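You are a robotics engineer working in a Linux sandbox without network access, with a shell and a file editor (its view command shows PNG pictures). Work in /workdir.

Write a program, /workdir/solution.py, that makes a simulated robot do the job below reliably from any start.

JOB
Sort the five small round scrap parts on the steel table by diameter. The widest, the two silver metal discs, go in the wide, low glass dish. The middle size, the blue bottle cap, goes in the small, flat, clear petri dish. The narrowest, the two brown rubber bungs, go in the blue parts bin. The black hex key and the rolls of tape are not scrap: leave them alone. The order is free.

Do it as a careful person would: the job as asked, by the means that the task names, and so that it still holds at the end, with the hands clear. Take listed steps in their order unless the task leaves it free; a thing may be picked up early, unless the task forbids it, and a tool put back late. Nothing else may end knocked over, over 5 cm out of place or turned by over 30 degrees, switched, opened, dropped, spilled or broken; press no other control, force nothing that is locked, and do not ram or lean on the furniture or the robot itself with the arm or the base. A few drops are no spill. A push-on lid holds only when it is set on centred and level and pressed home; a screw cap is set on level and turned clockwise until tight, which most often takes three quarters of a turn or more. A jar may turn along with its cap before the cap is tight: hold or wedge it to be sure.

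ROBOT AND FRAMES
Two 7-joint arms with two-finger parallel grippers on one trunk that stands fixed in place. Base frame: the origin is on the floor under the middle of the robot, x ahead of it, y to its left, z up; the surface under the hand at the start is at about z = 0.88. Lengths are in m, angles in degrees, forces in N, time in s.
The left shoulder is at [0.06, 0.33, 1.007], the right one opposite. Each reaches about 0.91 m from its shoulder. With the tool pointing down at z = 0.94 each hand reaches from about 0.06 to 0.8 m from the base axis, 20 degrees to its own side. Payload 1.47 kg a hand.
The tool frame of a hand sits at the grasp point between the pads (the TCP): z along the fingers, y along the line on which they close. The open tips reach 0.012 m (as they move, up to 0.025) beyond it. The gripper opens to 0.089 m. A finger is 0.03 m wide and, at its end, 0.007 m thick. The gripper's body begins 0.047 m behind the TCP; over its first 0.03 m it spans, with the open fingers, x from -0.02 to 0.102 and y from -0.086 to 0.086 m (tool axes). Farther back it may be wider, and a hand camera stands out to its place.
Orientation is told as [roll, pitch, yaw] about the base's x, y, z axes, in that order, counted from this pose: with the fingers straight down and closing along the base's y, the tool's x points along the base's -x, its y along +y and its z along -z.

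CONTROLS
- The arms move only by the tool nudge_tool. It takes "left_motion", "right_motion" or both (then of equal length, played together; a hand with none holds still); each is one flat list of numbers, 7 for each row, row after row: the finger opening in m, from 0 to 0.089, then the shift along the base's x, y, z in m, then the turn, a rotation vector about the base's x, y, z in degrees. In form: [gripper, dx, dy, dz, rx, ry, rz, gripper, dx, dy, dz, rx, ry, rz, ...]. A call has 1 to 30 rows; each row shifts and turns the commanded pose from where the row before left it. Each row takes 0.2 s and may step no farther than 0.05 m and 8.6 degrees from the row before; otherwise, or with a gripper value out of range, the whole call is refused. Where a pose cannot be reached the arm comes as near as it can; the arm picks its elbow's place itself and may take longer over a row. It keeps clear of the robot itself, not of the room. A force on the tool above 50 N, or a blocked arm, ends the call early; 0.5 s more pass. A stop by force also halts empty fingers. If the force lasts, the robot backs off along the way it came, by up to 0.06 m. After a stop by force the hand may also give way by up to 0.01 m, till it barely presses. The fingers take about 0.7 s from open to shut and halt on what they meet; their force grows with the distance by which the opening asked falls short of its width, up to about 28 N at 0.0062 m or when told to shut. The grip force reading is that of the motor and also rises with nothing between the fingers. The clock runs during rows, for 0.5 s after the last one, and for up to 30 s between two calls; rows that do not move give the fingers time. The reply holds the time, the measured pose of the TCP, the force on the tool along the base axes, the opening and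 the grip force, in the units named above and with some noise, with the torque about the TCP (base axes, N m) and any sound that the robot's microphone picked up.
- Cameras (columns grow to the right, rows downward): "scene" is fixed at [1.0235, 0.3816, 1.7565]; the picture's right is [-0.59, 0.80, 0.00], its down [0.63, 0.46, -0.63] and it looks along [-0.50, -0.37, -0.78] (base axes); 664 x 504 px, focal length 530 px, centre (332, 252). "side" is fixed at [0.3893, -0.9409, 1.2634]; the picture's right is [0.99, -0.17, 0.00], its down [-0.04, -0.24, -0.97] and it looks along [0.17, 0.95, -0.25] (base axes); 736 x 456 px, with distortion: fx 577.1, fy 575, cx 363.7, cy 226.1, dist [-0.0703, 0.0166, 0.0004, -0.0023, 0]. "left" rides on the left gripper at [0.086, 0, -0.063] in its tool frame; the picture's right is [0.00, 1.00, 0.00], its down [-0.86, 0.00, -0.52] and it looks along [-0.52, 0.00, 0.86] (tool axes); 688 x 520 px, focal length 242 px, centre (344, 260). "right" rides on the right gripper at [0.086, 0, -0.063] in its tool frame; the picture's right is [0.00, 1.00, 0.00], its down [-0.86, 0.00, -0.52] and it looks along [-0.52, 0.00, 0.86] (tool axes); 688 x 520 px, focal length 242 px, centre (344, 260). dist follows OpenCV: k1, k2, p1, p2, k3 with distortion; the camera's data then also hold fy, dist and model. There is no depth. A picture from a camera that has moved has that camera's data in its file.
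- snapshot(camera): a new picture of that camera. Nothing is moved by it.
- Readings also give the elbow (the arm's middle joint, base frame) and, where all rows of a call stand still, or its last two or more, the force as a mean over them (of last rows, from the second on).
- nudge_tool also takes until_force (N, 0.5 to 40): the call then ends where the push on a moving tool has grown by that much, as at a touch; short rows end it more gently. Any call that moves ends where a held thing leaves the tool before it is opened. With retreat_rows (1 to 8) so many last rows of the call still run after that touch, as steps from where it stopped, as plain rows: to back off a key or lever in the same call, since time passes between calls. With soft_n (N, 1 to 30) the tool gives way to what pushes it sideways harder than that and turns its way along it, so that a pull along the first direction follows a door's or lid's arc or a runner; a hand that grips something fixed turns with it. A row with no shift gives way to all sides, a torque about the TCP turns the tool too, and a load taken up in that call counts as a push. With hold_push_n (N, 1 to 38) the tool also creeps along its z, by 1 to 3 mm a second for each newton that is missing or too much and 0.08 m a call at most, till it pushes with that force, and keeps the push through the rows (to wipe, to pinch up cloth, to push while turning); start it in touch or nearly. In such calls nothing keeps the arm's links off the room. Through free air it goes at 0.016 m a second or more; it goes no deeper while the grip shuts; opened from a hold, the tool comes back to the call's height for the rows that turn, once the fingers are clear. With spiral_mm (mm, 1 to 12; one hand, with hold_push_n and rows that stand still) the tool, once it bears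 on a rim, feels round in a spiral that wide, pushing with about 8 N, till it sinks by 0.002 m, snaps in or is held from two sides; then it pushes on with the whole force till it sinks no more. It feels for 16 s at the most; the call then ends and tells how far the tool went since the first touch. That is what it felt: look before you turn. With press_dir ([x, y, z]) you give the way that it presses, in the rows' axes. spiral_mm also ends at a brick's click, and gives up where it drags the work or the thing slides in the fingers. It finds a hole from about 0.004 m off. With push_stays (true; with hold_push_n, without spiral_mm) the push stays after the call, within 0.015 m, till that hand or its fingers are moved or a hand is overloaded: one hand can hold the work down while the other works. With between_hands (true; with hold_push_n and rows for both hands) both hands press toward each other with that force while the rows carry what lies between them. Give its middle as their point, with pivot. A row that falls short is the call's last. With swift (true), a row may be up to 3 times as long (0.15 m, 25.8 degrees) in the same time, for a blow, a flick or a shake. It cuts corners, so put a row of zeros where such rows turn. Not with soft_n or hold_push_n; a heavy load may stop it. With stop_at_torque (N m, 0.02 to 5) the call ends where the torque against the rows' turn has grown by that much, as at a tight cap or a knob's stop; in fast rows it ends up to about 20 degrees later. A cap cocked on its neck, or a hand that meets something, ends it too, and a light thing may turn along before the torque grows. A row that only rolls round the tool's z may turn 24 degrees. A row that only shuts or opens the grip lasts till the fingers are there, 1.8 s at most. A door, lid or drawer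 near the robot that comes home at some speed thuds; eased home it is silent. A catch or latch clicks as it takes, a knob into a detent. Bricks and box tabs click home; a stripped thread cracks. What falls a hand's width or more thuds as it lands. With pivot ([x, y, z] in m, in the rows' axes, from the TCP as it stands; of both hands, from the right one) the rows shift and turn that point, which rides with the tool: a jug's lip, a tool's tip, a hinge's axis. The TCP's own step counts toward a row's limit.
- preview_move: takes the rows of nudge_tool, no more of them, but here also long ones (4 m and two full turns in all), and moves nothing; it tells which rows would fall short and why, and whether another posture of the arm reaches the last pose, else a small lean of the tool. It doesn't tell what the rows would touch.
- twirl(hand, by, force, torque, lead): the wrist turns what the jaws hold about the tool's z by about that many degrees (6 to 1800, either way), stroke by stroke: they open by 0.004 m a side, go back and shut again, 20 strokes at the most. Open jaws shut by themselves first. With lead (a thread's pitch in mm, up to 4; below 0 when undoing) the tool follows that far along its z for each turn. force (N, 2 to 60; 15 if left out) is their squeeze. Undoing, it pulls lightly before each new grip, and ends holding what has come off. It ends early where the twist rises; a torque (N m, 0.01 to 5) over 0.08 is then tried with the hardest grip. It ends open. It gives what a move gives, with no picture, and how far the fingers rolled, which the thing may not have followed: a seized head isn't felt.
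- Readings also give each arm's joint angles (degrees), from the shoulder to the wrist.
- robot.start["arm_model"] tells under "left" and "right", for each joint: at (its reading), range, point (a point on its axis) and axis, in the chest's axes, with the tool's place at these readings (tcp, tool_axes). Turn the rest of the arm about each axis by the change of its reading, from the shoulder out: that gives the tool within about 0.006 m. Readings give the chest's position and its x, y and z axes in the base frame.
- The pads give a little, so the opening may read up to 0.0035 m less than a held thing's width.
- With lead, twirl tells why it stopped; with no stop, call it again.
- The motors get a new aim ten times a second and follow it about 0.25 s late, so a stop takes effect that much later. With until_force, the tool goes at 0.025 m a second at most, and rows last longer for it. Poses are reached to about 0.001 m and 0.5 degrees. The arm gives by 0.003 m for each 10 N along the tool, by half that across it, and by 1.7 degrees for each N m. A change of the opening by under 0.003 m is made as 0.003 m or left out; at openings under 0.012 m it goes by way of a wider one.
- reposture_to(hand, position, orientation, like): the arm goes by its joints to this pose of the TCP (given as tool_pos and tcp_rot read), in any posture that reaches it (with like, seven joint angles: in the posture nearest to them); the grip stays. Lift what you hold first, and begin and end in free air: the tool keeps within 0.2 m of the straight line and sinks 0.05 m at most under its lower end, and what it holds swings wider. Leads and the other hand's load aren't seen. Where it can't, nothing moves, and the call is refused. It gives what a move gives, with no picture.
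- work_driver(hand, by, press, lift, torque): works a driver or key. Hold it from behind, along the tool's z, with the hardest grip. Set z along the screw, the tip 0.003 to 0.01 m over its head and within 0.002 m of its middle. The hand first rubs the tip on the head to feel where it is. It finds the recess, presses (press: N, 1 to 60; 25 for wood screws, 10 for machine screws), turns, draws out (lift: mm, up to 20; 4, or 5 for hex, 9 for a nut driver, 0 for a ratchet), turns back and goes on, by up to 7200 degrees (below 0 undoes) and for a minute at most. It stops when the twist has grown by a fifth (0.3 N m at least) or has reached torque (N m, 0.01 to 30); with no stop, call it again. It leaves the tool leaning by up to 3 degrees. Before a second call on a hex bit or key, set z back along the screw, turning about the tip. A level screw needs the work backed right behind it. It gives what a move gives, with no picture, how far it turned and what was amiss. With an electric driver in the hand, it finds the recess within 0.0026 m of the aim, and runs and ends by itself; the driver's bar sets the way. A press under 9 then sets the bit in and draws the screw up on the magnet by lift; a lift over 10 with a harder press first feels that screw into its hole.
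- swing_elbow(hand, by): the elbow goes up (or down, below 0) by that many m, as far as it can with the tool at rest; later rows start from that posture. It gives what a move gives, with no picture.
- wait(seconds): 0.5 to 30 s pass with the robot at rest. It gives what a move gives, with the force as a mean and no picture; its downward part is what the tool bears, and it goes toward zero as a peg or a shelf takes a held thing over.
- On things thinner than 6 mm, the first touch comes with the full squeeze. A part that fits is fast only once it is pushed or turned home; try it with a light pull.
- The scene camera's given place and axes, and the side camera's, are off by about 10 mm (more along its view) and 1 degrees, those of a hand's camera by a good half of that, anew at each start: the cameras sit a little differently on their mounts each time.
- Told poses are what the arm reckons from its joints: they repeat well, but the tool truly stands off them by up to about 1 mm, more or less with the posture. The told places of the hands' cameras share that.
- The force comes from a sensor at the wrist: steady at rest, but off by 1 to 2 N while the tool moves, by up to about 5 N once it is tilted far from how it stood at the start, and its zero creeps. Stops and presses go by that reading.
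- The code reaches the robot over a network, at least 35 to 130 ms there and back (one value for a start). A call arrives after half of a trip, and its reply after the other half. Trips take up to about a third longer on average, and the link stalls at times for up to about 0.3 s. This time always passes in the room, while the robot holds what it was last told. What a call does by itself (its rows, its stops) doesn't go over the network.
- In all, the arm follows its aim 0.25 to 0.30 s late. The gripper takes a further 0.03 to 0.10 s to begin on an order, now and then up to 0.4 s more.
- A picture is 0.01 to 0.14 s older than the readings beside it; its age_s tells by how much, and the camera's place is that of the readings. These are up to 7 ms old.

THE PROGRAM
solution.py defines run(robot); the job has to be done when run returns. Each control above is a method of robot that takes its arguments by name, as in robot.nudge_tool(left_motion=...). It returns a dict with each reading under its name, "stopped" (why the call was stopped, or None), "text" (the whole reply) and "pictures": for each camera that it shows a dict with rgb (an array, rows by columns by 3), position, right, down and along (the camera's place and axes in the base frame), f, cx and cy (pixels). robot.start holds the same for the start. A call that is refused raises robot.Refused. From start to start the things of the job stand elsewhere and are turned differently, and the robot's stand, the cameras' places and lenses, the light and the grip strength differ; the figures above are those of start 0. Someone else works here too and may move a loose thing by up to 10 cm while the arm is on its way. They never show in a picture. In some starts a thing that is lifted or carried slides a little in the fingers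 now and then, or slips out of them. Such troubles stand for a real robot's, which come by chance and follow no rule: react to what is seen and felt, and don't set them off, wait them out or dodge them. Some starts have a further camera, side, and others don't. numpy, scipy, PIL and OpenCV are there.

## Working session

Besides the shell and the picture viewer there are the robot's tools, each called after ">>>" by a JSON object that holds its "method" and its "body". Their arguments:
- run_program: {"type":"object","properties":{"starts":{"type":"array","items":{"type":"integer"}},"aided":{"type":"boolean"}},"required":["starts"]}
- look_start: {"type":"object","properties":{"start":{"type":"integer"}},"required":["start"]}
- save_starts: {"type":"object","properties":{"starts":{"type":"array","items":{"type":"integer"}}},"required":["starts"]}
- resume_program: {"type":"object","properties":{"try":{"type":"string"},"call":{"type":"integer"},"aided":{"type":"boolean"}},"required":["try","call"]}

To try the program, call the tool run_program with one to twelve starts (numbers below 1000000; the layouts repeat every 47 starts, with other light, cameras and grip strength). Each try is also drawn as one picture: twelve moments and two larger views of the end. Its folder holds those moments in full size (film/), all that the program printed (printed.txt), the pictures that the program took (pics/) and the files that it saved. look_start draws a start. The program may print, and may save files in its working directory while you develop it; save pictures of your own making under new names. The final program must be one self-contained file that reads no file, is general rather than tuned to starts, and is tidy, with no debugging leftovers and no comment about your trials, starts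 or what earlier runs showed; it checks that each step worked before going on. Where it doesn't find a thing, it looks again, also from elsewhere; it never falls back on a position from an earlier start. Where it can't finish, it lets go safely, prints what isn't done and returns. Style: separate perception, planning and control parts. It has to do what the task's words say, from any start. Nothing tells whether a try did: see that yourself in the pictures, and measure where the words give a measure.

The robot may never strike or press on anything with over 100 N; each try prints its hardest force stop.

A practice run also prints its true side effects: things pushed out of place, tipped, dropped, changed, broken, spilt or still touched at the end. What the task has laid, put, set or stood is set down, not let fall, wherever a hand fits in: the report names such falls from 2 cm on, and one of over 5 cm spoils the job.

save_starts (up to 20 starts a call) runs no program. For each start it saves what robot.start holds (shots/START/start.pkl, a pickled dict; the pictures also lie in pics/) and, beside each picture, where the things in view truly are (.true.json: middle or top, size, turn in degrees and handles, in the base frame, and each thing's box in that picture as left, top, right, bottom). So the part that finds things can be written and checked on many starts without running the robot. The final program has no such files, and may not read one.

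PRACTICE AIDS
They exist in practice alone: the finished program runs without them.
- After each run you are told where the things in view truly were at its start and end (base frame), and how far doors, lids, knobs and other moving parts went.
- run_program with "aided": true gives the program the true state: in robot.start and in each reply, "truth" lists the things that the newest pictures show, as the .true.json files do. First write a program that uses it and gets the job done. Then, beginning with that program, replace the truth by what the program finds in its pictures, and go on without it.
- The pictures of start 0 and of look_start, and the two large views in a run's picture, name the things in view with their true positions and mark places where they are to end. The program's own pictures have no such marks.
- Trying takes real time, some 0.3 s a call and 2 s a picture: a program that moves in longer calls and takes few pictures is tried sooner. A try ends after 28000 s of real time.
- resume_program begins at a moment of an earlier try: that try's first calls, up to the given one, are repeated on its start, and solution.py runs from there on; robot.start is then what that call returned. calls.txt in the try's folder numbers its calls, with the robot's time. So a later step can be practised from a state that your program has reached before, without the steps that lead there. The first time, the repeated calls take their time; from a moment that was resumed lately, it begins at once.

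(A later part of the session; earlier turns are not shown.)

```bash
cd /workdir/dev && sed -n 270,633p src/10_perception.py
```

```text
            turns = steps[np.abs(steps) < 0.011] / radius if turning else [0.0]
            scales = scale + growth * np.array([0, -1, 1]) if coarse and radius > 0.05 else [1.0]
            variants = list(itertools.product(turns, scales))
            matches = np.array([self.edge_match(centres, scale * strokes[seen] @ rotation_z(turn).T, coarse)
                                for turn, scale in variants])
            matches *= 0.05 + 0.95 * self.colour_match(thing.kind, centres, strokes[seen].mean(1))
            variant, shift = np.unravel_index(matches.argmax(), matches.shape)
            turn, scale = variants[variant]
            thing.xy, thing.yaw = centres[shift, :2], thing.yaw + turn
        return Sighting(self.camera, thing, float(matches.max()), seen.mean())

    def scan(self, kind, poses, count):
        """The things of a kind, each in one of the (yaw, tilt) poses, that the picture suggests most."""
        pixels = self.pixel_grid({"bin": 6, "dish": 3}.get(kind, 2))
        xy = self.camera.on_level(self.camera.rays(pixels), TABLE + height_of(kind) / 2)
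        from_robot = np.hypot(xy[..., 0], np.maximum(np.abs(xy[..., 1]) - 0.33, 0))
        possible = np.all((xy > WORKSPACE[0]) & (xy < WORKSPACE[1]), -1) & (from_robot > 0.25) & (from_robot < 1.1)
        if kind in COLOUR:
            possible &= sample(self.colours[COLOUR[kind]], pixels) > 0.3
        xy, found = xy[possible], []
        if not len(xy):
            return found
        scores = np.zeros((len(poses), len(xy)))
        for score, pose in zip(scores, poses):
            thing = Thing(kind, np.zeros(2), *pose)
            centres, strokes = np.insert(xy, 2, thing.centre[2], 1), outline(thing)
            if kind == "bin":
                pixels = self.camera.project(centres, strokes[::3].mean(1))
                score += np.mean((sample(self.colours["blue"], pixels) - 0.4) * sample(self.open, pixels), 1)
            else:
                best = np.argsort(-self.edge_match(centres, strokes[::3]))[:1500]
                score[best] = self.edge_match(centres[best], strokes) - 0.04 * bool(thing.tilt)
                score[best] *= self.colour_match(kind, centres[best], strokes[::2].mean(1))
        best = scores.max(0)
        while len(found) < count and best.max() > 0.1:
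            index = best.argmax()
            found.append(Thing(kind, xy[index], *poses[scores[:, index].argmax()]))
            best[np.linalg.norm(xy - xy[index], axis=1) < min(radius_of(kind) + 0.01, 0.05)] = 0
        return found


class Calibration:
    """The cameras' errors of place and aim, found by making all sightings of each resting thing agree."""

    def __init__(self, names):
        self.slots = {name: slice(6 * i, 6 * i + 6) for i, name in enumerate(names)}
        self.errors = np.concatenate([HAND_CAMERA_ERROR * (1 if name in SIDES else 2) for name in names])
        self.corrections, self.covariance = np.zeros(len(self.errors)), np.diag(self.errors ** 2)
        self.tracks = []   # each holds the sightings of one thing at one place

    def corrected(self, camera):
        return camera.corrected(self.corrections[self.slots[camera.name]])

    def doubt(self, camera, thing):
        """How far off on the table this camera may still see the thing."""
        by_camera, by_place, _ = Sighting(camera, thing).equations()
        shift, slot = np.linalg.pinv(by_place) @ by_camera, self.slots[camera.name]
        return np.sqrt(np.trace(shift @ self.covariance[slot, slot] @ shift.T))

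    def adjust(self):
        tracks, size = [track for track in self.tracks if len(track) > 1], len(self.errors)
        sightings = [(index, sighting) for index, track in enumerate(tracks) for sighting in track]
        rows, targets = np.zeros((len(sightings), 2, size + 2 * len(tracks))), np.zeros((len(sightings), 2))
        for row, target, (index, sighting) in zip(rows, targets, sightings):
            place = slice(size + 2 * index, size + 2 * index + 2)
            row[:, self.slots[sighting.camera.name]], row[:, place], target[:] = sighting.equations()
        prior = np.diag(np.concatenate([self.errors ** -2, np.full(2 * len(tracks), 1e-6)]))
        weights = np.ones(len(sightings))
        for scale in (8, 4, 3, 2, 1.5, 1.5, 1.5):
            weighted = (rows * weights[:, None, None]).reshape(-1, len(prior)).T
            covariance = np.linalg.inv(prior + weighted @ rows.reshape(-1, len(prior)))
            solution = covariance @ weighted @ targets.ravel()
            weights = 1 / (1 + np.sum((rows @ solution - targets) ** 2, axis=1) / scale ** 2)
        self.corrections, self.covariance = solution[:size], covariance[:size, :size]

    def locate(self, sightings, earlier, error):
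        """The place that suits the sightings best, and an earlier estimate with that error."""
        rows, targets = [], []
        for sighting in sightings:
            by_camera, by_place, target = sighting.equations()
            rows.append(by_place)
            targets.append(target - by_camera @ self.corrections[self.slots[sighting.camera.name]])
        rows, targets = np.array([*rows, np.eye(2) / error]), np.array([*targets, earlier / error])
        weights = np.ones((len(rows), 1))
        for _ in range(4):
            xy = np.linalg.lstsq((rows * weights[..., None]).reshape(-1, 2), (targets * weights).ravel(), rcond=None)[0]
            weights = (1 + np.sum((rows @ xy - targets) ** 2, axis=1, keepdims=True) / 9) ** -0.5
        return xy


class Clutter:
    """Everything on the table that is not part of the job, as heights over a grid.

    A cell of space counts as filled where it looks colourful from nearly all sides. A cell of the
    table counts as covered by something flat where it looks dark from nearly all sides.
    """
    CELL, LEVELS, HEADROOM = 0.008, 62, 0.12

    def __init__(self):
        self.origin = np.array([*WORKSPACE[0], TABLE])
        self.cells = np.stack(np.meshgrid(*(np.arange(*span, self.CELL) for span in WORKSPACE.T), indexing="ij"), -1)
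        self.levels = np.arange(0.008, 0.36, 0.012)
        self.votes = {}   # for each standpoint of a camera
        self.heights = np.zeros(self.cells.shape[:2], np.float32)
        self.shrinkage = 0
        self.distances = np.ones((2, 2, 2), np.float32)

    def vote(self, view, things):
        """For each cell of space, and last of the table: 1 if it looks filled, -1 if it looks free, else 0."""
        known = np.zeros(view.open.shape, np.uint8)
        for thing in things:
            if thing.kind in COLOUR or thing.kind in HOME:
                pixels = np.stack(view.camera.project(thing.centre + outline(thing).mean(1)), 1)
                cv2.fillConvexPoly(known, cv2.convexHull(np.clip(pixels, -2000, 2000).round().astype(np.int32)), 1)
        usable = (view.open > 0.9) & (cv2.dilate(known, np.ones((7, 7))) == 0)
        size = 2 * int(0.012 / view.camera.pixel_size(things[0].centre)) + 3
        closed = cv2.morphologyEx(view.brightness, cv2.MORPH_CLOSE, np.ones((size, size)))
        dark = cv2.dilate((view.brightness < 0.84 * closed).astype(np.float32), np.ones((size // 2 | 1,) * 2))
        chroma = cv2.dilate(np.maximum(view.chroma, 0.25 * view.colours["blue"]), np.ones((3, 3)))
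        filled = usable * ((chroma > 0.21).astype(np.float32) - (chroma < 0.13))
        table = np.insert(self.cells.reshape(-1, 2), 2, TABLE, 1)
        space = sample(filled, view.camera.project(table, np.outer(self.levels, UP)))
        flat = sample((usable & (filled < 1)) * (2 * dark - 1), view.camera.project(table, 0.004 * UP[None]))
        return np.hstack([space, flat]).round().astype(np.int8).reshape(*self.cells.shape[:2], -1)

    def update(self, views, things):
        for view in views:
            standpoint = (view.camera.name, *np.round(view.camera.eye / 0.1) * (view.camera.name in SIDES))
            vote = self.vote(view, things)
            self.votes[standpoint] = np.where(vote, vote, self.votes.get(standpoint, vote))
        votes = np.array(list(self.votes.values()))
        ayes, noes = np.sum(votes > 0, 0), np.sum(votes < 0, 0)
        filled = (ayes >= 3 + 2 * noes) | ((ayes >= 2) & (noes == 0) & (len(votes) < 5))
        labels = ndimage.label(ndimage.binary_opening(filled[..., :-1], np.ones((2, 2, 1))))[0]
        heights = np.max(((labels > 0) & (np.bincount(labels.ravel()) > 40)[labels]) * (self.levels + 0.008), axis=2)
        heights = np.maximum(heights, ndimage.grey_closing((heights + self.HEADROOM) * (heights > 0.15), 15))
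        flat = (ayes >= 2 + noes)[..., -1]
        broad = ndimage.binary_opening(ndimage.binary_closing(flat, np.ones((3, 3))), np.ones((5, 5)))
        self.heights = np.max([heights, 0.024 * broad, 0.006 * flat], axis=0).astype(np.float32)
        for thing in things:
            self.heights[thing.footprint_distance(self.cells) < 0.008] = 0
        self.measure()

    def measure(self):
        heights = ndimage.grey_erosion(self.heights, 2 * self.shrinkage + 1)
        free = heights[..., None] <= np.arange(self.LEVELS) * self.CELL
        self.distances = (ndimage.distance_transform_edt(free) - 0.5).astype(np.float32) * self.CELL

    def shrink(self, cells):
        """The map errs on the large side; this takes so many cells off all round for the distances."""
        if cells != self.shrinkage:
            self.shrinkage = cells
            self.measure()

    def distance(self, points):
        return ndimage.map_coordinates(self.distances, ((points - self.origin) / self.CELL).T, order=1, mode="nearest")

    def contains(self, points):
        cells = np.clip((points[..., :2] - self.origin[:2]) / self.CELL + 0.5, 0, np.subtract(self.heights.shape, 1))
        return points[..., 2] - TABLE < self.heights[cells[..., 0].astype(int), cells[..., 1].astype(int)] - 0.01


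@dataclass(eq=False)
class Claim:
    """The idea that a thing is at some place, with what each picture says to it."""
    thing: Thing
    sightings: list
    prior: float

    @property
    def evidence(self):
        return sum(sighting.evidence for sighting in self.sightings)

    @property
    def belief(self):
        return self.prior + self.evidence

    @property
    def doubtful(self):
        weight = sum(sighting.weight for sighting in self.sightings)
        return weight > 0.3 and self.evidence < 0.15 * weight

    @property
    def support(self):
        return [sighting for sighting in self.sightings if sighting.evidence > 0.04 * sighting.weight > 0.01]

    def clashes(self, other):
        """Whether both would stand in the same place, or rest on the same spot of a picture."""
        if (self.thing.kind in HOME) != (other.thing.kind in HOME):
            return False
        pairs = [(a.thing, b.thing) for a in self.support for b in other.support if a.camera is b.camera]
        limit = 0.6 * (radius_of(self.thing.kind) + radius_of(other.thing.kind))
        return any(np.linalg.norm(a.xy - b.xy) < limit for a, b in pairs + [(self.thing, other.thing)])


def poses_of(kind):
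    """The (yaw, tilt) poses in which a thing may rest, as far as they look different."""
    if kind == "bin":
        return [(yaw, 0.0) for yaw in np.arange(0, np.pi, 8 * DEG)]
    return [(yaw, tilt) for tilt in REST_TILTS.get(kind, (0.0,))
            for yaw in (np.arange(0, np.pi if kind == "cap" else 2 * np.pi, 30 * DEG) if 0 < tilt < np.pi else (0.0,))]


class World:
    """What is known of the things on the table."""

    def __init__(self, pictures):
        self.whites = {name: white_of(picture["rgb"]) for name, picture in pictures.items()}
        self.calibration = Calibration(list(pictures))
        self.clutter = Clutter()
        self.tracks = {}      # each known thing, with its sightings since it last moved
        self.trust = {}       # in each known thing's being where it is
        self.held = []        # the kinds of the parts in the hands
        self.dismissed = []   # things that a close look didn't bear out
        self.lost = []        # things as they were when last seen or felt
        self.visited = []     # places where things have surely been

    @property
    def things(self):
        return list(self.tracks)

    def of_kind(self, kind):
        return [thing for thing in self.tracks if thing.kind == kind]

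    def missing(self, kinds):
        return [kind for kind in kinds if len(self.of_kind(kind)) + self.held.count(kind) < COUNT[kind]]

    def at_home(self, part):
        return any(container.inset(part.xy) > 0 for container in self.of_kind(HOME[part.kind]))

    def area(self):
        """Points on the table, spanning the part of it where the job stands."""
        places = np.array(self.visited or [WORKSPACE.mean(0)])
        return (places[:, None] + 0.02 * np.array([(1, 0), (0, 1), (-1, 0), (0, -1)])).reshape(-1, 2)

    def middle(self):
        return np.append((self.area().min(0) + self.area().max(0)) / 2, TABLE)

    def places_to_search(self, kinds):
        """Where missing things may be: where they were lost, in the containers, and then all round."""
        grid = self.middle()[:2] + 0.22 * np.array(list(itertools.product(range(-2, 3), repeat=2)))
        gaps = cKDTree(self.area()).query(grid)[0]
        places = [thing.xy for thing in self.lost[::-1] if thing.kind in kinds]
        places += [thing.xy for thing in self.things if thing.kind in WALL and set(kinds) & set(HOME)]
        places += [grid[i] for i in np.argsort(gaps) if gaps[i] < 0.3]
        chosen = []
        for xy in places:
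            if all(np.linalg.norm(xy - other) > 0.1 for other in chosen):
                chosen.append(xy)
        return chosen

    def expect(self, thing):
        """Takes a thing to be at its place, to be borne out by the next pictures."""
        self.tracks[thing], self.trust[thing] = [], 0.3
        self.calibration.tracks.append(self.tracks[thing])

    def expect_moved(self, box, shift, turn):
        for part in box.contents(self.things):
            part.xy, part.yaw = box.xy + shift + rotation_z(turn)[:2, :2] @ (part.xy - box.xy), part.yaw + turn
            self.expect(part)
        box.xy, box.yaw = box.xy + shift, box.yaw + turn
        self.expect(box)

    def forget(self, thing):
        self.lost.append(replace(thing))
        self.tracks.pop(thing, None)

    def dismiss(self, thing):
        self.dismissed.append(replace(thing))
        self.forget(thing)

    def observe(self, pictures, body, held):
        """Brings everything up to date with new pictures, and returns the things that they confirm."""
        self.held = held
        views = [View(self.calibration.corrected(Camera.of(name, picture)), picture["rgb"], self.whites[name], body)
                 for name, picture in pictures.items()]
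        for _ in range(1 if self.tracks else 2):
            confirmed = self.adopt(self.choose(self.claims(views), len(views) > 1))
            for view in views:
                view.camera = self.calibration.corrected(view.camera)
        if len(views) > 1 and self.tracks:
            self.clutter.update(views, self.things)
        return confirmed

    def sight(self, view, thing, reach):
        boxes = self.of_kind("bin") if thing.kind != "bin" else []
        sighting = view.fit(thing, reach, [self.clutter] + boxes)
        sighting.shaded = thing in self.tracks and any(box.inset(thing.xy) > 0 for box in boxes)
        return sighting

    def claim(self, views, thing, prior):
        reaches = [min(0.008 + 2 * self.calibration.doubt(view.camera, thing), 0.06) for view in views]
        return Claim(thing, [self.sight(view, thing, reach) for view, reach in zip(views, reaches)], prior)

    def claims(self, views):
        """Checks the known things, and searches the pictures for those that are missing or in doubt."""
        claims = [self.claim(views, thing, self.trust[thing]) for thing in self.things]
        for kind in COUNT:
            doubted = [claim.thing for claim in claims if claim.thing.kind == kind and claim.doubtful]
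            anywhere = len(views) > 1 or self.missing([kind])
            upright_only = kind == "disc" and not (self.tracks and (doubted or self.missing([kind])))
            for view in views if anywhere or doubted else ():
                for thing in view.scan(kind, poses_of(kind)[:1 if upright_only else None], COUNT[kind] + 2):
                    if anywhere or any(np.linalg.norm(thing.xy - other.xy) < 0.17 for other in doubted):
                        claims += self.new_claims(views, view, thing, claims)
        return claims

    def new_claims(self, views, view, thing, claims):
        """Claims for a thing that one view suggests, unless it fits badly or is claimed already."""
        if thing.kind in HOME and any(box.kind in WALL and box.inset(thing.xy) > 0 for box in self.things):
            thing.floor += FLOOR
        new = []
        for turn in (0.0, np.pi) if thing.kind == "bin" else (0.0,):
            sighting = self.sight(view, replace(thing, yaw=thing.yaw + turn), 0.035 if thing.kind == "bin" else 0.008)
            known = [other for claim in claims for other in claim.sightings if other.camera is view.camera]
            if sighting.evidence > 0 and not any(sighting.thing.resembles(other.thing) for other in known):
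                new.append(self.claim(views, sighting.thing, -self.unlikeliness(sighting.thing)))
        return new

    def unlikeliness(self, thing):
        """How much evidence it takes to believe in a thing at a new place."""
        refuted = sum(other.kind == thing.kind and np.linalg.norm(other.xy - thing.xy) < 0.02 for other in self.dismissed)
        reversed_bin = thing.kind == "bin" and any(np.cos(box.yaw - thing.yaw) < 0 for box in self.of_kind("bin"))
        return 0.15 + 0.15 * bool(thing.tilt) + 0.4 * refuted + 0.15 * reversed_bin

    def choose(self, claims, overview):
        """The most credible claims that can hold together. One picture alone drops no thing without a substitute."""
        chosen = []
        for claim in sorted(claims, key=lambda claim: -claim.belief):
            kind = claim.thing.kind
            room = COUNT[kind] - self.held.count(kind) - sum(other.thing.kind == kind for other in chosen)
            credible = claim.belief > 0 or (claim.thing in self.tracks and not overview)
            if credible and room > 0 and not any(claim.clashes(other) for other in chosen):
                chosen.append(claim)
        return chosen

    def adopt(self, claims):
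        """Makes the claims the known things, and returns those that are confirmed."""
        gone = [thing for thing in self.things if all(claim.thing is not thing for claim in claims)]
        for thing in gone:
            self.forget(thing)
        for claim in claims:
            if claim.thing not in self.tracks:
                former = min((thing for thing in gone if thing.kind == claim.thing.kind),
                             key=lambda thing: np.linalg.norm(thing.xy - claim.thing.xy), default=None)
                if former:
                    gone.remove(former)
                    vars(former).update(vars(claim.thing))
                    claim.thing = former
                self.expect(claim.thing)
            self.trust[claim.thing] = np.clip(claim.belief, 0.1, 0.6)
        confirmed = [claim for claim in claims if claim.evidence > 0.08 and claim.support]
        errors = [0.002 if self.tracks[claim.thing] else 0.02 for claim in confirmed]
        for claim in confirmed:
            self.tracks[claim.thing] += claim.support
        self.calibration.adjust()
        for claim, error in zip(confirmed, errors):
            thing = claim.thing
            thing.xy = self.calibration.locate(claim.support, thing.xy, error)
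            thing.yaw += np.average([0.0] + [wrap(sighting.thing.yaw - thing.yaw) for sighting in claim.support],
                                    weights=[error ** -2] + [sighting.error ** -2 for sighting in claim.support])
            if claim.evidence > 0.4:
                self.visited.append(thing.xy)
        return [claim.thing for claim in confirmed]
```

```bash
cd /workdir && ls runs | tail -12; grep -v "Hand\.\|look(" runs/011_start17/trace.txt | cut -c1-170 | sed -n 1,140p
```

```text
010_start23
010_start24
011_start17
011_start21
011_start23
011_start24
011_start25
011_start26
011_start27
011_start28
011_start29
011_start30
  seen *bung(0.834,-0.245) *petri(0.631,-0.141) *cap(0.522,-0.080) *dish(0.560,0.115) *bin(0.870,-0.008,213,0) *bung(0.467,-0.048) *disc(0.732,0.103) *disc(0.372,-0.121,-
survey cpu 9
  #1 nudge l n16 g0.089 t12 [0.434, 0.4425, 1.2854] [-7, -12, 0, 78, -16, 105, 59] gap 0.0887 F [-0.1, 0.0, -0.1]  
  #2 nudge l n16 g0.089 t16 [0.5086, 0.2899, 1.3492] [16, -13, -17, 78, 16, 85, -34] gap 0.0887 F [0.0, -0.1, 0.2]  
  #3 nudge r n23 g0.089 t22 [0.45, -0.2944, 1.3501] [31, -12, -23, 67, 2, 105, -17] gap 0.0887 F [-0.1, -0.2, -0.5]  
  #4 snap scene pic 4
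  #5 snap right pic 5
  #6 snap left pic 6
  #7 snap side pic 7
  seen *bung(0.838,-0.250) *petri(0.632,-0.143) *cap(0.524,-0.084) *dish(0.562,0.112) *bin(0.872,-0.011,213,0) *bung(0.469,-0.052) *disc(0.735,0.100) *disc(0.371,-0.125,-
sort cap(0.524,-0.084) cpu 14
search  cpu 14
best_transfer cap(0.524,-0.084) petri(0.632,-0.143) cpu 14
  -> ('left', np.float64(2.3), 0, 18)
take left cap(0.524,-0.084) 0.314 cpu 15
  #8 nudge l n15 g0.089 t32 [0.5175, -0.0712, 0.9874] [33, 16, 7, 97, 6, 53, -28] gap 0.0887 F [0.1, -0.8, 0.2]  
  #9 nudge l n1 g0.073 t33 [0.5182, -0.0702, 0.9877] [33, 16, 7, 97, 6, 53, -28] gap 0.0727 F [0.1, -0.1, 0.3]  
  #10 snap left pic 8
  seen bung(0.838,-0.250) *petri(0.633,-0.145) *cap(0.524,-0.084) *dish(0.562,0.112) bin(0.872,-0.011,213,0) *bung(0.469,-0.052) *disc(0.736,0.099) disc(0.371,-0.125,-1,1
enter goal c0.3 d0 [ 0.523 -0.081  0.918] [-23.  15.   0.] cpu 16
  #11 nudge l n7 g0.073 F t38 [0.5228, -0.0814, 0.918] [33, 22, 7, 102, 5, 43, -28] gap 0.0727 F [0.0, 0.1, 0.3]  
  #12 nudge l n1 g0.000 t39 [0.5227, -0.0815, 0.9182] [34, 22, 7, 101, 5, 43, -28] gap 0.0464 F [0.0, 0.0, 0.6]  
  #13 nudge l n1 g0.000 t40 [0.523, -0.0811, 0.9335] [33, 21, 7, 100, 5, 46, -28] gap 0.0464 F [0.1, 0.0, 0.3]  
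  #14 nudge l n4 g0.000 t41 [0.5171, -0.07, 0.9875] [32, 16, 8, 98, 5, 53, -28] gap 0.0464 F [-0.2, -0.1, -0.2]  
search  cpu 16
  #15 nudge l n4 g0.000 t43 [0.6278, -0.1381, 0.9926] [37, 49, 3, 45, 3, 72, -20] gap 0.0464 F [0.1, 0.0, 0.2]  
  #16 snap left pic 9
  seen bung(0.838,-0.250) *petri(0.633,-0.146) dish(0.562,0.112) bin(0.872,-0.011,213,0) bung(0.469,-0.052) *disc(0.737,0.100) *disc(0.497,-0.187,14,132)
set_down left goal c1.2 d0 [ 0.632 -0.143  0.922] [-18.  14.   0.] 0.884 cpu 18
enter goal c1.2 d0 [ 0.632 -0.143  0.922] [-18.  14.   0.] cpu 18
  #17 nudge l n6 g0.000 F t47 [0.6319, -0.143, 0.9289] [37, 50, 3, 54, 3, 63, -20] gap 0.0464 F [-0.2, -0.1, -0.1]  
  #18 nudge l n8 g0.000 F t50 [0.6324, -0.1432, 0.9228] [37, 50, 3, 54, 3, 62, -21] gap 0.0464 F [0.2, -0.3, 0.4] stopped in row 8 (left hand): the force on the tool chan
  #19 nudge l n1 g0.055 t51 [0.6314, -0.1431, 0.9221] [37, 51, 3, 54, 3, 62, -20] gap 0.0556 F [-0.1, -0.3, 0.2]  
  #20 nudge l n2 g0.055 t52 [0.6316, -0.1428, 0.9376] [37, 50, 3, 52, 3, 64, -20] gap 0.0556 F [-0.1, -0.2, 0.0]  
  #21 nudge l n4 g0.055 t53 [0.629, -0.1383, 0.9924] [36, 50, 3, 43, 2, 73, -20] gap 0.0556 F [0.2, -0.4, 0.2]  
  #22 snap left pic 10
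  seen bung(0.838,-0.250) *petri(0.634,-0.146) dish(0.562,0.112) bin(0.872,-0.011,213,0) bung(0.469,-0.052) *disc(0.737,0.100) *disc(0.498,-0.186,14,132) *cap(0.635,-0.14
sort disc(0.737,0.100) cpu 18
search  cpu 18
best_transfer disc(0.737,0.100) dish(0.562,0.112) cpu 18
  -> ('left', np.float64(0.3), 0, 8)
take left disc(0.737,0.100) 0.133 cpu 19
  #23 nudge l n2 g0.055 t56 [0.6097, -0.1226, 1.0331] [36, 42, 4, 51, 3, 74, -20] gap 0.0556 F [-0.1, 0.1, 0.4]  
  #24 nudge l n8 g0.055 t58 [0.7022, 0.1139, 1.0325] [19, 40, -3, 50, 4, 82, -20] gap 0.0556 F [-0.2, -0.5, 0.2]  
  #25 nudge l n2 g0.055 t59 [0.7317, 0.1027, 0.9847] [19, 51, -2, 40, 4, 82, -20] gap 0.0556 F [0.3, 0.0, 0.0]  
  #26 nudge l n1 g0.050 t60 [0.7319, 0.1028, 0.9845] [19, 51, -2, 40, 4, 82, -20] gap 0.0497 F [0.0, -0.4, 0.0]  
  #27 snap left pic 11
  seen bung(0.838,-0.250) petri(0.634,-0.146) *dish(0.562,0.111) bin(0.872,-0.011,213,0) *bung(0.469,-0.052) *disc(0.736,0.100) disc(0.498,-0.186,14,132) cap(0.635,-0.145
enter goal c0.1 d0 [0.734 0.102 0.915] [-18.   7.   0.] cpu 19
  #28 nudge l n7 g0.050 F t64 [0.7338, 0.1021, 0.9138] [19, 49, -2, 55, 4, 69, -20] gap 0.0497 F [-0.2, -0.4, 0.1]  
  #29 nudge l n1 g0.000 t65 [0.7339, 0.1021, 0.9143] [19, 49, -2, 55, 4, 69, -20] gap 0.0236 F [0.0, -0.3, 0.1]  
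  #30 nudge l n2 g0.000 t66 [0.7345, 0.1018, 0.9297] [19, 49, -2, 52, 4, 72, -20] gap 0.0236 F [-0.3, -0.1, -1.5]  
  #31 nudge l n4 g0.000 t67 [0.7309, 0.1036, 0.9858] [19, 50, -2, 42, 4, 81, -19] gap 0.0236 F [-0.2, -0.2, -1.4]  
search  cpu 19
  #32 nudge l n2 g0.000 t69 [0.7038, 0.1129, 1.0298] [19, 40, -2, 51, 4, 82, -19] gap 0.0236 F [-0.1, -0.4, -0.8]  
  #33 nudge l n8 g0.000 t71 [0.5626, 0.0856, 1.0286] [16, 13, 8, 92, 6, 72, -64] gap 0.0236 F [-0.1, 0.0, -1.0]  
  #34 nudge l n1 g0.000 t72 [0.5633, 0.0839, 1.0294] [16, 13, 8, 92, 5, 72, -63] gap 0.0236 F [0.0, 0.0, -1.2]  
  #35 snap left pic 12
  seen bung(0.838,-0.250) petri(0.634,-0.146) *dish(0.562,0.112) bin(0.872,-0.011,213,0) *bung(0.469,-0.052) disc(0.498,-0.186,14,132) cap(0.635,-0.145)
set_down left goal c0.2 d0 [0.564 0.075 0.919] [-59.   8.   0.] 0.884 cpu 20
enter goal c0.2 d0 [0.564 0.075 0.919] [-59.   8.   0.] cpu 20
  #36 nudge l n9 g0.000 F t77 [0.5633, 0.0749, 0.9251] [17, 18, 9, 103, 4, 56, -63] gap 0.0236 F [-0.4, -0.4, -1.2]  
  #37 nudge l n7 g0.000 F t79 [0.5635, 0.0744, 0.9202] [17, 18, 9, 103, 4, 56, -63] gap 0.0236 F [0.0, -0.3, 0.0] stopped in row 7 (left hand): the force on the tool chan
  #38 nudge l n1 g0.040 t80 [0.5636, 0.0756, 0.9202] [17, 18, 9, 104, 5, 55, -63] gap 0.0403 F [-0.1, -0.1, -0.3]  
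  #39 nudge l n1 g0.040 t81 [0.5636, 0.0743, 0.9337] [17, 17, 9, 102, 4, 58, -62] gap 0.0403 F [-0.1, -0.3, -0.1]  
  #40 nudge l n7 g0.040 t83 [0.5622, 0.085, 1.0302] [16, 13, 9, 92, 5, 72, -63] gap 0.0403 F [0.0, -0.1, -0.3]  
  #41 snap left pic 13
  seen bung(0.838,-0.250) petri(0.634,-0.146) *dish(0.562,0.112) bin(0.872,-0.011,213,0) *bung(0.469,-0.052) disc(0.498,-0.186,14,132) cap(0.635,-0.145) *disc(0.564,0.072
sort disc(0.498,-0.186,14,132) cpu 20
search  cpu 20
best_transfer disc(0.498,-0.186,14,132) dish(0.562,0.112) cpu 20
  -> ('left', np.float64(0.7), 0, 0)
take left disc(0.498,-0.186,14,132) -0.0 cpu 21
  #42 nudge l n15 g0.040 t89 [0.4809, -0.1732, 1.0024] [48, 41, 3, 52, -3, 87, 65] gap 0.0403 F [0.1, 0.2, 0.0]  
  #43 nudge l n1 g0.040 t90 [0.4939, -0.187, 0.9789] [48, 48, 3, 44, -2, 88, 65] gap 0.0403 F [-0.1, 0.1, -0.2]  
  #44 nudge l n1 g0.081 t92 [0.4939, -0.187, 0.9778] [48, 48, 3, 44, -2, 88, 65] gap 0.0805 F [-0.1, -0.3, 0.0]  
  #45 snap left pic 14
  seen bung(0.838,-0.250) *petri(0.634,-0.146) dish(0.562,0.112) bin(0.872,-0.011,213,0) *bung(0.469,-0.053) disc(0.498,-0.186,14,132) *cap(0.635,-0.145) disc(0.564,0.072
look_closely [ 0.498 -0.186] left cpu 22
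  #46 nudge l n10 g0.081 t96 [0.4786, -0.1625, 1.047] [40, 27, 14, 71, -7, 73, 3] gap 0.0805 F [0.0, -0.2, 0.1]  
  #47 snap left pic 15
  seen bung(0.838,-0.250) *petri(0.632,-0.146) *dish(0.562,0.112) bin(0.872,-0.011,213,0) *bung(0.469,-0.052) disc(0.498,-0.186,14,132) cap(0.635,-0.145) *disc(0.564,0.07
Trouble: the disc isn't where it was.
recover cpu 23
  #48 snap left pic 16
  seen bung(0.838,-0.250) *petri(0.632,-0.146) *dish(0.562,0.112) bin(0.872,-0.011,213,0) *bung(0.469,-0.052) *cap(0.634,-0.145) *disc(0.564,0.072) *disc(0.349,0.009,-1,1
survey cpu 24
  #49 nudge l n16 g0.081 t101 [0.5095, 0.2895, 1.3489] [12, -13, -14, 78, 18, 86, -36] gap 0.0805 F [0.5, -0.7, -0.2]  
  #50 snap scene pic 17
  #51 snap right pic 18
  #52 snap left pic 19
  #53 snap side pic 20
  seen *bung(0.838,-0.251) *petri(0.632,-0.146) *dish(0.562,0.111) *bin(0.873,-0.012,213,0) *bung(0.469,-0.052) *cap(0.634,-0.145) *disc(0.564,0.072) *disc(0.722,0.228)
sort disc(0.722,0.228) cpu 28
search  cpu 28
best_transfer disc(0.722,0.228) dish(0.562,0.111) cpu 28
  -> ('left', np.float64(2.2), 0, 0)
take left disc(0.722,0.228) 0.0 cpu 29
swing  cpu 30
  #54 repos l n0 g0.000 t109 [0.5098, 0.2893, 1.3489] [-15, -12, 6, 78, 25, 88, -40] gap 0.0805 F [-0.1, -0.2, 0.0]  
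  #55 repos l n0 g0.000 t110 [0.5095, 0.2889, 1.3494] [-44, -14, 27, 77, 34, 92, -44] gap 0.0805 F [0.1, 0.0, -0.2]  
  #56 repos l n0 g0.000 t112 [0.5092, 0.2892, 1.349] [-68, -18, 41, 76, 43, 96, -49] gap 0.0805 F [-0.2, -0.1, 0.0]  
  #57 repos l n0 g0.000 t113 [0.5096, 0.2889, 1.3487] [-93, -28, 48, 74, 58, 106, -56] gap 0.0805 F [0.0, -0.2, 0.1]  
  #58 repos l n0 g0.000 t114 [0.5095, 0.2901, 1.3489] [-114, -40, 45, 73, 79, 121, -61] gap 0.0805 F [0.1, -0.3, 0.2]  
  #59 nudge l n5 g0.081 t116 [0.5632, 0.1814, 1.2232] [-124, -50, 64, 54, 73, 126, -53] gap 0.0805 F [-0.5, -0.3, 0.1]  
  #60 nudge l n3 g0.081 t117 [0.6101, 0.2461, 1.1659] [-138, -54, 72, 47, 72, 126, -54] gap 0.0805 F [-0.3, 0.4, 0.2]  
  #61 nudge l n7 g0.081 t119 [0.7221, 0.2267, 0.9834] [-147, -71, 82, 42, 83, 109, -48] gap 0.0805 F [0.1, 0.2, 0.1]  
  #62 nudge l n1 g0.050 t120 [0.7221, 0.2264, 0.9835] [-147, -71, 82, 42, 83, 109, -48] gap 0.0504 F [-0.2, -0.1, 0.0]  
  #63 snap left pic 21
  seen bung(0.838,-0.251) petri(0.632,-0.146) *dish(0.562,0.111) bin(0.873,-0.012,213,0) bung(0.469,-0.052) cap(0.634,-0.145) *disc(0.564,0.073) *disc(0.721,0.227)
enter goal c1.4 d0 [0.721 0.227 0.913] [-28.   0.   0.] cpu 30
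  #64 nudge l n7 g0.050 F t124 [0.7217, 0.2274, 0.9136] [-139, -79, 81, 56, 85, 104, -54] gap 0.0504 F [-0.2, 0.0, 0.1]  
  #65 nudge l n1 g0.000 t125 [0.7216, 0.2273, 0.9135] [-139, -79, 81, 56, 85, 104, -54] gap 0.0236 F [-0.1, 0.0, 0.1]  
  #66 nudge l n1 g0.000 t126 [0.7219, 0.2267, 0.9278] [-140, -77, 81, 54, 84, 105, -53] gap 0.0236 F [0.2, 0.1, -1.1]  
  #67 nudge l n4 g0.000 t128 [0.7211, 0.2276, 0.9839] [-146, -71, 81, 43, 83, 109, -49] gap 0.0236 F [-0.2, 0.0, -1.0]  
search  cpu 30
  #68 nudge l n2 g0.000 t130 [0.6979, 0.2306, 1.0278] [-143, -68, 79, 46, 80, 113, -51] gap 0.0236 F [-0.1, -0.2, -1.4]  
  #69 nudge l n2 g0.000 t131 [0.6601, 0.2085, 1.0283] [-130, -68, 75, 62, 76, 113, -58] gap 0.0236 F [-0.1, 0.2, -0.7]  
swing  cpu 31
  #70 repos l n0 g0.000 t132 [0.6595, 0.2073, 1.0277] [-128, -54, 96, 64, 55, 100, -53] gap 0.0236 F [-0.4, -0.2, -1.0]  
  #71 repos l n0 g0.000 t133 [0.6598, 0.2076, 1.0273] [-132, -43, 117, 66, 37, 91, -47] gap 0.0236 F [-0.2, -0.2, -1.0]  
  #72 nudge l n4 g0.000 t134 [0.5425, 0.1367, 1.0282] [-96, -25, 104, 95, 24, 81, -46] gap 0.0236 F [-0.1, 0.4, -1.4]  
  #73 snap left pic 22
  seen bung(0.838,-0.251) petri(0.632,-0.146) *dish(0.562,0.111) bin(0.873,-0.012,213,0) *bung(0.469,-0.053) cap(0.634,-0.145) *disc(0.564,0.072)
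set_down left goal c0.1 d0 [0.542 0.137 0.918] [-29.  -1.   0.] 0.884 cpu 31
enter goal c0.1 d0 [0.542 0.137 0.918] [-29.  -1.   0.] cpu 31
  #74 nudge l n9 g0.000 F t140 [0.5413, 0.1367, 0.9233] [-97, -30, 109, 108, 30, 66, -51] gap 0.0236 F [0.0, -0.2, -1.0]  
  #75 nudge l n7 g0.000 F t142 [0.5423, 0.1368, 0.9177] [-97, -30, 109, 108, 31, 65, -51] gap 0.0236 F [0.2, -0.3, 0.0] stopped in row 7 (left hand): the force on the too
  #76 nudge l n1 g0.040 t143 [0.5423, 0.1368, 0.9177] [-97, -30, 109, 108, 31, 65, -51] gap 0.0403 F [-0.1, -0.1, -0.1]  
  #77 nudge l n2 g0.040 t144 [0.5414, 0.1366, 0.9331] [-97, -30, 108, 106, 30, 68, -50] gap 0.0403 F [0.2, 0.0, 0.0]  
  #78 nudge l n7 g0.040 t146 [0.542, 0.1372, 1.0274] [-95, -26, 103, 95, 24, 81, -47] gap 0.0403 F [0.1, 0.1, -0.2]  
  #79 snap left pic 23
  seen bung(0.838,-0.251) petri(0.632,-0.146) *dish(0.562,0.111) bin(0.873,-0.012,213,0) *bung(0.469,-0.052) cap(0.634,-0.145) *disc(0.564,0.072) *disc(0.542,0.137)
sort bung(0.838,-0.251) cpu 32
search  cpu 32
best_transfer bung(0.838,-0.251) bin(0.873,-0.012,213,0) cpu 32
  -> ('right', np.float64(21.2), 58, 23)
draw_bin_closer bin(0.873,-0.012,213,0) cpu 33
slide_bin left bin(0.873,-0.012,213,0) [-0.107 -0.014] 0.474 cpu 35
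  #80 nudge l n2 g0.040 t150 [0.5421, 0.1363, 1.0877] [-98, -25, 103, 84, 24, 90, -46] gap 0.0403 F [-0.2, -0.1, 0.2]  
```

```bash
cd /workdir && grep -v "^  #\|^  seen\|^enter\|^search\|^swing" runs/011_start17/trace.txt | cut -c1-150 | sed -n 34,130p
```

```text
draw_bin_closer bin(0.766,-0.027,240,0) cpu 41
hand_over bung(0.838,-0.251)  cpu 41
look_closely [ 0.838 -0.251] cpu 42
Trouble: no hand can get at the bung.
recover cpu 43
survey cpu 44
sort bung(0.469,-0.052) cpu 47
best_transfer bung(0.469,-0.052) bin(0.767,-0.027,240,0) cpu 47
  -> ('right', np.float64(1.7), 0, 0)
take right bung(0.469,-0.052) -0.0 cpu 48
set_down right goal c0.8 d0 [ 0.781 -0.012  0.924] [  3.  24. -12.] 0.884 cpu 50
sort bung(0.838,-0.250) cpu 50
best_transfer bung(0.838,-0.250) bin(0.767,-0.027,240,0) cpu 50
  -> None
draw_bin_closer bin(0.767,-0.027,240,0) cpu 50
hand_over bung(0.838,-0.250)  cpu 51
look_closely [ 0.838 -0.25 ] cpu 51
Trouble: no hand can get at the bung.
recover cpu 52
survey cpu 53
sort bung(0.838,-0.250) cpu 56
best_transfer bung(0.838,-0.250) bin(0.767,-0.027,240,0) cpu 56
  -> None
draw_bin_closer bin(0.767,-0.027,240,0) cpu 57
hand_over bung(0.838,-0.250)  cpu 57
look_closely [ 0.838 -0.25 ] cpu 57
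Trouble: no hand can get at the bung.
recover cpu 58
survey cpu 59
put_bin_back cpu 62
slide_bin left bin(0.767,-0.027,240,0) [0.106 0.014] -0.475 cpu 63
sort bung(0.839,-0.250) cpu 69
best_transfer bung(0.839,-0.250) bin(0.874,-0.010,213,0) cpu 69
  -> ('right', np.float64(20.1), 53, 22)
draw_bin_closer bin(0.874,-0.010,213,0) cpu 70
slide_bin left bin(0.874,-0.010,213,0) [-0.089  0.012] 0.498 cpu 72
look_closely [ 0.874 -0.01 ] left cpu 73
put_bin_back cpu 78
slide_bin left bin(0.784,0.001,242,0) [ 0.09  -0.014] -0.509 cpu 79
sort bung(0.838,-0.250) cpu 85
best_transfer bung(0.838,-0.250) bin(0.873,-0.010,213,0) cpu 85
  -> ('right', np.float64(20.7), 62, 22)
draw_bin_closer bin(0.873,-0.010,213,0) cpu 86
slide_bin left bin(0.873,-0.010,213,0) [-0.089  0.012] 0.498 cpu 87
look_closely [ 0.873 -0.01 ] left cpu 88
put_bin_back cpu 93
slide_bin left bin(0.785,0.002,242,0) [ 0.089 -0.014] -0.504 cpu 94
sort bung(0.838,-0.250) cpu 100
best_transfer bung(0.838,-0.250) bin(0.873,-0.011,213,0) cpu 100
  -> ('right', np.float64(20.7), 58, 22)
draw_bin_closer bin(0.873,-0.011,213,0) cpu 101
slide_bin left bin(0.873,-0.011,213,0) [-0.1   -0.013] 0.469 cpu 103
look_closely [ 0.873 -0.011] left cpu 104
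put_bin_back cpu 109
slide_bin left bin(0.773,-0.026,240,0) [0.1   0.013] -0.473 cpu 110
sort bung(0.838,-0.250) cpu 116
best_transfer bung(0.838,-0.250) bin(0.873,-0.009,213,0) cpu 116
  -> ('right', np.float64(20.5), 59, 22)
draw_bin_closer bin(0.873,-0.009,213,0) cpu 117
take right bung(0.838,-0.250) 0.385 cpu 117
set_down right goal c18.9 d57 [0.841 0.029 0.984] [ 9. 45. -8.] 0.884 cpu 119
Trouble: the bung slipped out of the fingers.
recover cpu 119
survey cpu 119
look_closely [ 0.838 -0.25 ] cpu 125
look_closely [ 0.469 -0.052] cpu 126
look_closely [ 0.633 -0.146] cpu 126
look_closely [0.562 0.11 ] cpu 126
look_closely [ 0.873 -0.01 ] cpu 127
survey cpu 128
All five parts are sorted.
calls 284 t 490 cpu 131 take 6 slide_bin 8 hand_over 3 look_closely 13 recover 5 swing 3
```

```bash
cd /workdir && ls runs/011_start17 | head; cat dev/rp.py; cat dev/rec.py
```

```text
calls.pkl
calls.txt
film
film.png
log.pkl
pics
printed.txt
solution.py
trace.txt
# exact replay of a recorded try through the current code, up to a call
from pdev import *
class Stop(Exception): pass
class Replay:
    class Refused(Exception): pass
    def __init__(s,run,upto):
        s.L,st=readlog('/workdir/runs/%s/log.pkl'%run); s.calls,_=pickle.load(open('/workdir/runs/%s/calls.pkl'%run,'rb')); s.n=0; s.upto=upto
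        s.start=dict(st); s.start['pictures']={e[0]:e[1] for e in s.L[:s.calls[0][3]]}
    def __getattr__(s,name):
        def g(**k):
            if s.n>=s.upto: raise Stop()
            nm,kk,r,i=s.calls[s.n]; s.n+=1
            if nm!=name: print('diverged at',s.n,nm,name); raise Stop()
            r=dict(r)
            if nm=='snapshot': r['pictures']={s.L[i][0]:s.L[i][1]}
            return r
        return g
def state(run,upto):
    r=Replay(run,upto); s=S.Sorter(r)
    try: s.work()
    except Stop: pass
    return s,r

import pickle as _pk, time as _tm, traceback as _tb, sys as _sys
_OUT=None; _print=print
def _log(*a): _print(*a,file=_OUT or _sys.stdout,flush=True)
def print(*a):
    _print(*a)
    if _OUT: _log(*a)
class _Rec:
    def __init__(s,robot):
        s._r=robot; s.start=robot.start; s.Refused=robot.Refused; s.log=[]; s.last=dict(robot.start); s.n=0
        s._truth(robot.start,True)
        for c,p in robot.start['pictures'].items(): s._pic(c,p,robot.start)
    def _truth(s,r,new):
        if 'TRUTH' in globals() and 'truth' in r:
            if new: TRUTH[:]=r['truth']
    def _pic(s,c,p,r):
        q={k:v for k,v in p.items() if k!='rgb'}; q['png']=cv2.imencode('.png',p['rgb'])[1]
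        s.log.append(('pic',c,q,{k:v for k,v in s.last.items() if k not in('pictures','text','truth','arm_model')},r.get('truth')))
    def __getattr__(s,name):
        f=getattr(s._r,name)
        def g(**k):
            r=f(**k); s.n+=1; _CALLS.append((name,k,{a:b for a,b in r.items() if a!='pictures'},len(s.log)))
            if name=='snapshot':
                s._pic(k['camera'],r['pictures'][k['camera']],r); s._truth(r,True); _log('  #%d snap'%s.n,k['camera'],'pic',len(s.log)-1)
            else:
                s.last.update(r); h='left' if 'left_motion' in k or k.get('hand')=='left' else 'right'
                m=k.get(h+'_motion',[0])
                _log('  #%d %s %s n%d g%.3f%s t%.0f'%(s.n,name[:5],h[0],len(m)//7,m[0],' F' if 'until_force' in k else '',r['time']),r[h+'_tool_pos'],np.round(r[h+'_joint angles']).astype(int).tolist(),'gap',r[h+'_finger_gap'],'F',r[h+'_wrist_force'],r['stopped'] or '', ' / '.join(l for l in r['text'].split('\n') if 'sound' in l.lower() or 'heard' in l.lower()))
            return r
        return g
_CALLS=[]
_d=lambda x: '%s(%.3f,%.3f%s)'%(x.kind,*x.xy,',%.0f,%.0f'%(np.degrees(x.yaw),np.degrees(x.tilt)) if x.tilt or x.kind=='bin' else '') if isinstance(x,Thing) else x.side if isinstance(x,Hand) else 'goal c%.1f d%.0f %s %s'%(x.cost,x.drop*1000,x.final[:3].round(3),np.degrees(x.final[3:]).round()) if isinstance(x,Goal) else str(np.round(x,3)) if isinstance(x,float) or isinstance(x,np.ndarray) and x.ndim==1 else ''
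_N=Counter()
def _trace(cls,name):
    f=getattr(cls,name)
    def g(self,*a,**k):
        _N[name]+=1
        if name!='observe': _log(name,*[_d(x) for x in a],'cpu %.0f'%_tm.process_time())
        r=f(self,*a,**k)
        if name=='best_transfer': _log('  ->',r and (r.hand.side,round(r.cost,1),round(r.drop*1000),round(np.degrees(r.pitch))))
        if name=='observe' and _OUT:
            _log('  seen',*['*'*(t in r)+_d(t) for t in self.things])
            if len(a[0])>1: _MAPS.append(self.clutter.heights.astype(np.float16))
        return r
    setattr(cls,name,g)
_MAPS=[]
for _n in('sort','take','set_down','put_aside','slide_bin','best_transfer','recover','survey','look_closely','put_bin_back','draw_bin_closer','hand_over','search'): _trace(Sorter,_n)
for _n in('enter','swing'): _trace(Hand,_n)
_trace(World,'observe')
_run=run
def run(robot):
    global _OUT
    real=getattr(robot,'fake',None) is not True
    if real: _OUT=open('trace.txt','w')
    r=_Rec(robot)
    try: _run(r)
    except Exception: print(_tb.format_exc())
    if real:
        print('calls',r.n,'t %.0f cpu %.0f'%(r.last['time'],_tm.process_time()),*['%s %d'%(k,_N[k]) for k in('take','slide_bin','hand_over','look_closely','recover','swing') if _N[k]])
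        _pk.dump((r.log,{k:v for k,v in robot.start.items() if k!='pictures'}),open('log.pkl','wb')); _pk.dump((_CALLS,_MAPS),open('calls.pkl','wb'))
```

```bash
cd /workdir && grep -n "draw_bin_closer\|hand_over\|slide_bin" runs/011_start17/trace.txt | head -5; sed -n '/^slide_bin left bin(0.873,-0.012/,/^Trouble: no hand/p' runs/011_start17/trace.txt | cut -c1-190 | head -50; cat dev/maps.py
```

```text
138:draw_bin_closer bin(0.873,-0.012,213,0) cpu 33
139:slide_bin left bin(0.873,-0.012,213,0) [-0.107 -0.014] 0.474 cpu 35
168:draw_bin_closer bin(0.766,-0.027,240,0) cpu 41
169:hand_over bung(0.838,-0.251)  cpu 41
221:draw_bin_closer bin(0.767,-0.027,240,0) cpu 50
slide_bin left bin(0.873,-0.012,213,0) [-0.107 -0.014] 0.474 cpu 35
  #80 nudge l n2 g0.040 t150 [0.5421, 0.1363, 1.0877] [-98, -25, 103, 84, 24, 90, -46] gap 0.0403 F [-0.2, -0.1, 0.2]  
  #81 nudge l n7 g0.040 t153 [0.7553, 0.025, 1.088] [-141, -49, 128, 48, 66, 74, -56] gap 0.0403 F [0.0, -0.7, 0.2]  
  #82 nudge l n2 g0.040 t154 [0.7659, 0.0206, 1.0524] [-141, -52, 129, 49, 67, 72, -58] gap 0.0403 F [0.1, -0.3, 0.5]  
  #83 snap left pic 24
  seen *bung(0.838,-0.250) *petri(0.633,-0.146) dish(0.562,0.111) bin(0.873,-0.012,213,0) *bung(0.469,-0.052) *cap(0.634,-0.145) disc(0.564,0.072) disc(0.542,0.137)
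look_closely [ 0.873 -0.012] left cpu 36
  #84 nudge l n6 g0.040 t156 [0.7635, 0.0347, 1.0874] [-132, -53, 117, 48, 54, 69, -17] gap 0.0403 F [0.0, -0.1, 0.0]  
  #85 snap left pic 25
  seen *bung(0.838,-0.251) *petri(0.633,-0.146) dish(0.562,0.111) *bin(0.874,-0.013,213,0) bung(0.469,-0.052) *cap(0.634,-0.145) *disc(0.564,0.072) disc(0.542,0.137)
  #86 nudge l n6 g0.040 t160 [0.7675, 0.0161, 1.053] [-140, -51, 131, 50, 67, 69, -59] gap 0.0403 F [-0.1, -0.4, 0.2]  
  #87 snap left pic 26
  seen *bung(0.838,-0.251) *petri(0.633,-0.147) dish(0.562,0.111) bin(0.874,-0.013,213,0) *bung(0.469,-0.053) *cap(0.634,-0.146) disc(0.564,0.072) disc(0.542,0.137)
enter goal c0.6 d0 [0.779 0.    1.003] [-32.  36.   0.] cpu 38
  #88 nudge l n5 g0.040 F t163 [0.779, -0.0001, 1.0021] [-141, -57, 132, 48, 69, 66, -59] gap 0.0403 F [0.0, -0.3, 0.1]  
  #89 nudge l n1 g0.000 t164 [0.7793, -0.0002, 1.0034] [-140, -57, 132, 49, 69, 66, -59] gap 0.0032 F [-0.7, -0.1, 1.5]  
  #90 nudge l n18 g0.000 F t170 [0.6756, -0.0586, 1.0029] [-102, -45, 116, 86, 59, 42, -30] gap 0.0032 F [1.5, -1.0, 1.6]  
  #91 nudge l n1 g0.040 t171 [0.676, -0.0584, 1.0021] [-102, -45, 116, 86, 60, 42, -30] gap 0.04 F [-0.2, -0.4, 0.1]  
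  #92 nudge l n2 g0.040 t172 [0.676, -0.0583, 1.0184] [-102, -45, 115, 84, 58, 43, -29] gap 0.04 F [-0.1, -0.1, 0.1]  
  #93 nudge l n3 g0.040 t173 [0.6595, -0.0484, 1.0525] [-97, -41, 110, 87, 55, 46, -27] gap 0.04 F [0.0, -0.5, 0.1]  
  #94 snap scene pic 27
  #95 snap right pic 28
  #96 snap left pic 29
  #97 snap side pic 30
  seen *bung(0.838,-0.251) *petri(0.632,-0.147) *dish(0.562,0.110) *bin(0.766,-0.027,240,0) *bung(0.469,-0.053) *cap(0.634,-0.145) *disc(0.564,0.072) *disc(0.543,0.137)
sort bung(0.838,-0.251) cpu 41
search  cpu 41
best_transfer bung(0.838,-0.251) bin(0.766,-0.027,240,0) cpu 41
  -> None
draw_bin_closer bin(0.766,-0.027,240,0) cpu 41
hand_over bung(0.838,-0.251)  cpu 41
look_closely [ 0.838 -0.251] cpu 42
  #98 nudge l n14 g0.040 t181 [0.5076, 0.2901, 1.3493] [-57, -19, 35, 78, 38, 92, -44] gap 0.04 F [0.1, -0.8, -0.2]  
  #99 nudge r n11 g0.089 t184 [0.7189, -0.2636, 1.0864] [25, 15, -22, 91, 9, 45, -5] gap 0.0887 F [-0.2, -0.4, -0.7]  
  #100 snap right pic 31
  seen *bung(0.838,-0.250) *petri(0.633,-0.147) dish(0.562,0.110) *bin(0.767,-0.028,240,0) bung(0.469,-0.053) cap(0.634,-0.145) disc(0.564,0.072) disc(0.543,0.137)
Trouble: no hand can get at the bung.
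from pdev import *
import re
ims=[]
for f in sys.argv[1:]:
    calls,M=pickle.load(open('/workdir/runs/%s/calls.pkl'%f,'rb')); L,st=readlog('/workdir/runs/%s/log.pkl'%f)
    for k in (1,-1):
        h=M[min(k,len(M)-1)].astype(np.float32); im=cv2.applyColorMap(np.where(h>0,40+215*np.sqrt(np.clip(h/.4,0,1)),0).astype(np.uint8),cv2.COLORMAP_TURBO)[...,::-1].copy(); im[h==0]=235
        im=cv2.resize(im,None,fx=2,fy=2,interpolation=0); px=lambda xy:((np.asarray(xy)-S.WORKSPACE[0])/.004+1)[...,::-1].astype(np.int32)
        T=[e for e in L if e[0]=='scene'][0 if k==1 else -1][3]
        for t in things(T or []):
            for p in px((t.centre+S.outline(t).mean(1))[:,:2]): cv2.circle(im,tuple(p.tolist()),1,(0,0,0),-1)
        for y in(.33,-.33): cv2.circle(im,tuple(px((.06,y)).tolist()),8,(255,0,255),-1)
        ims.append(label(im,f+' %d'%k))
save('a.png',grid(ims,4))
```

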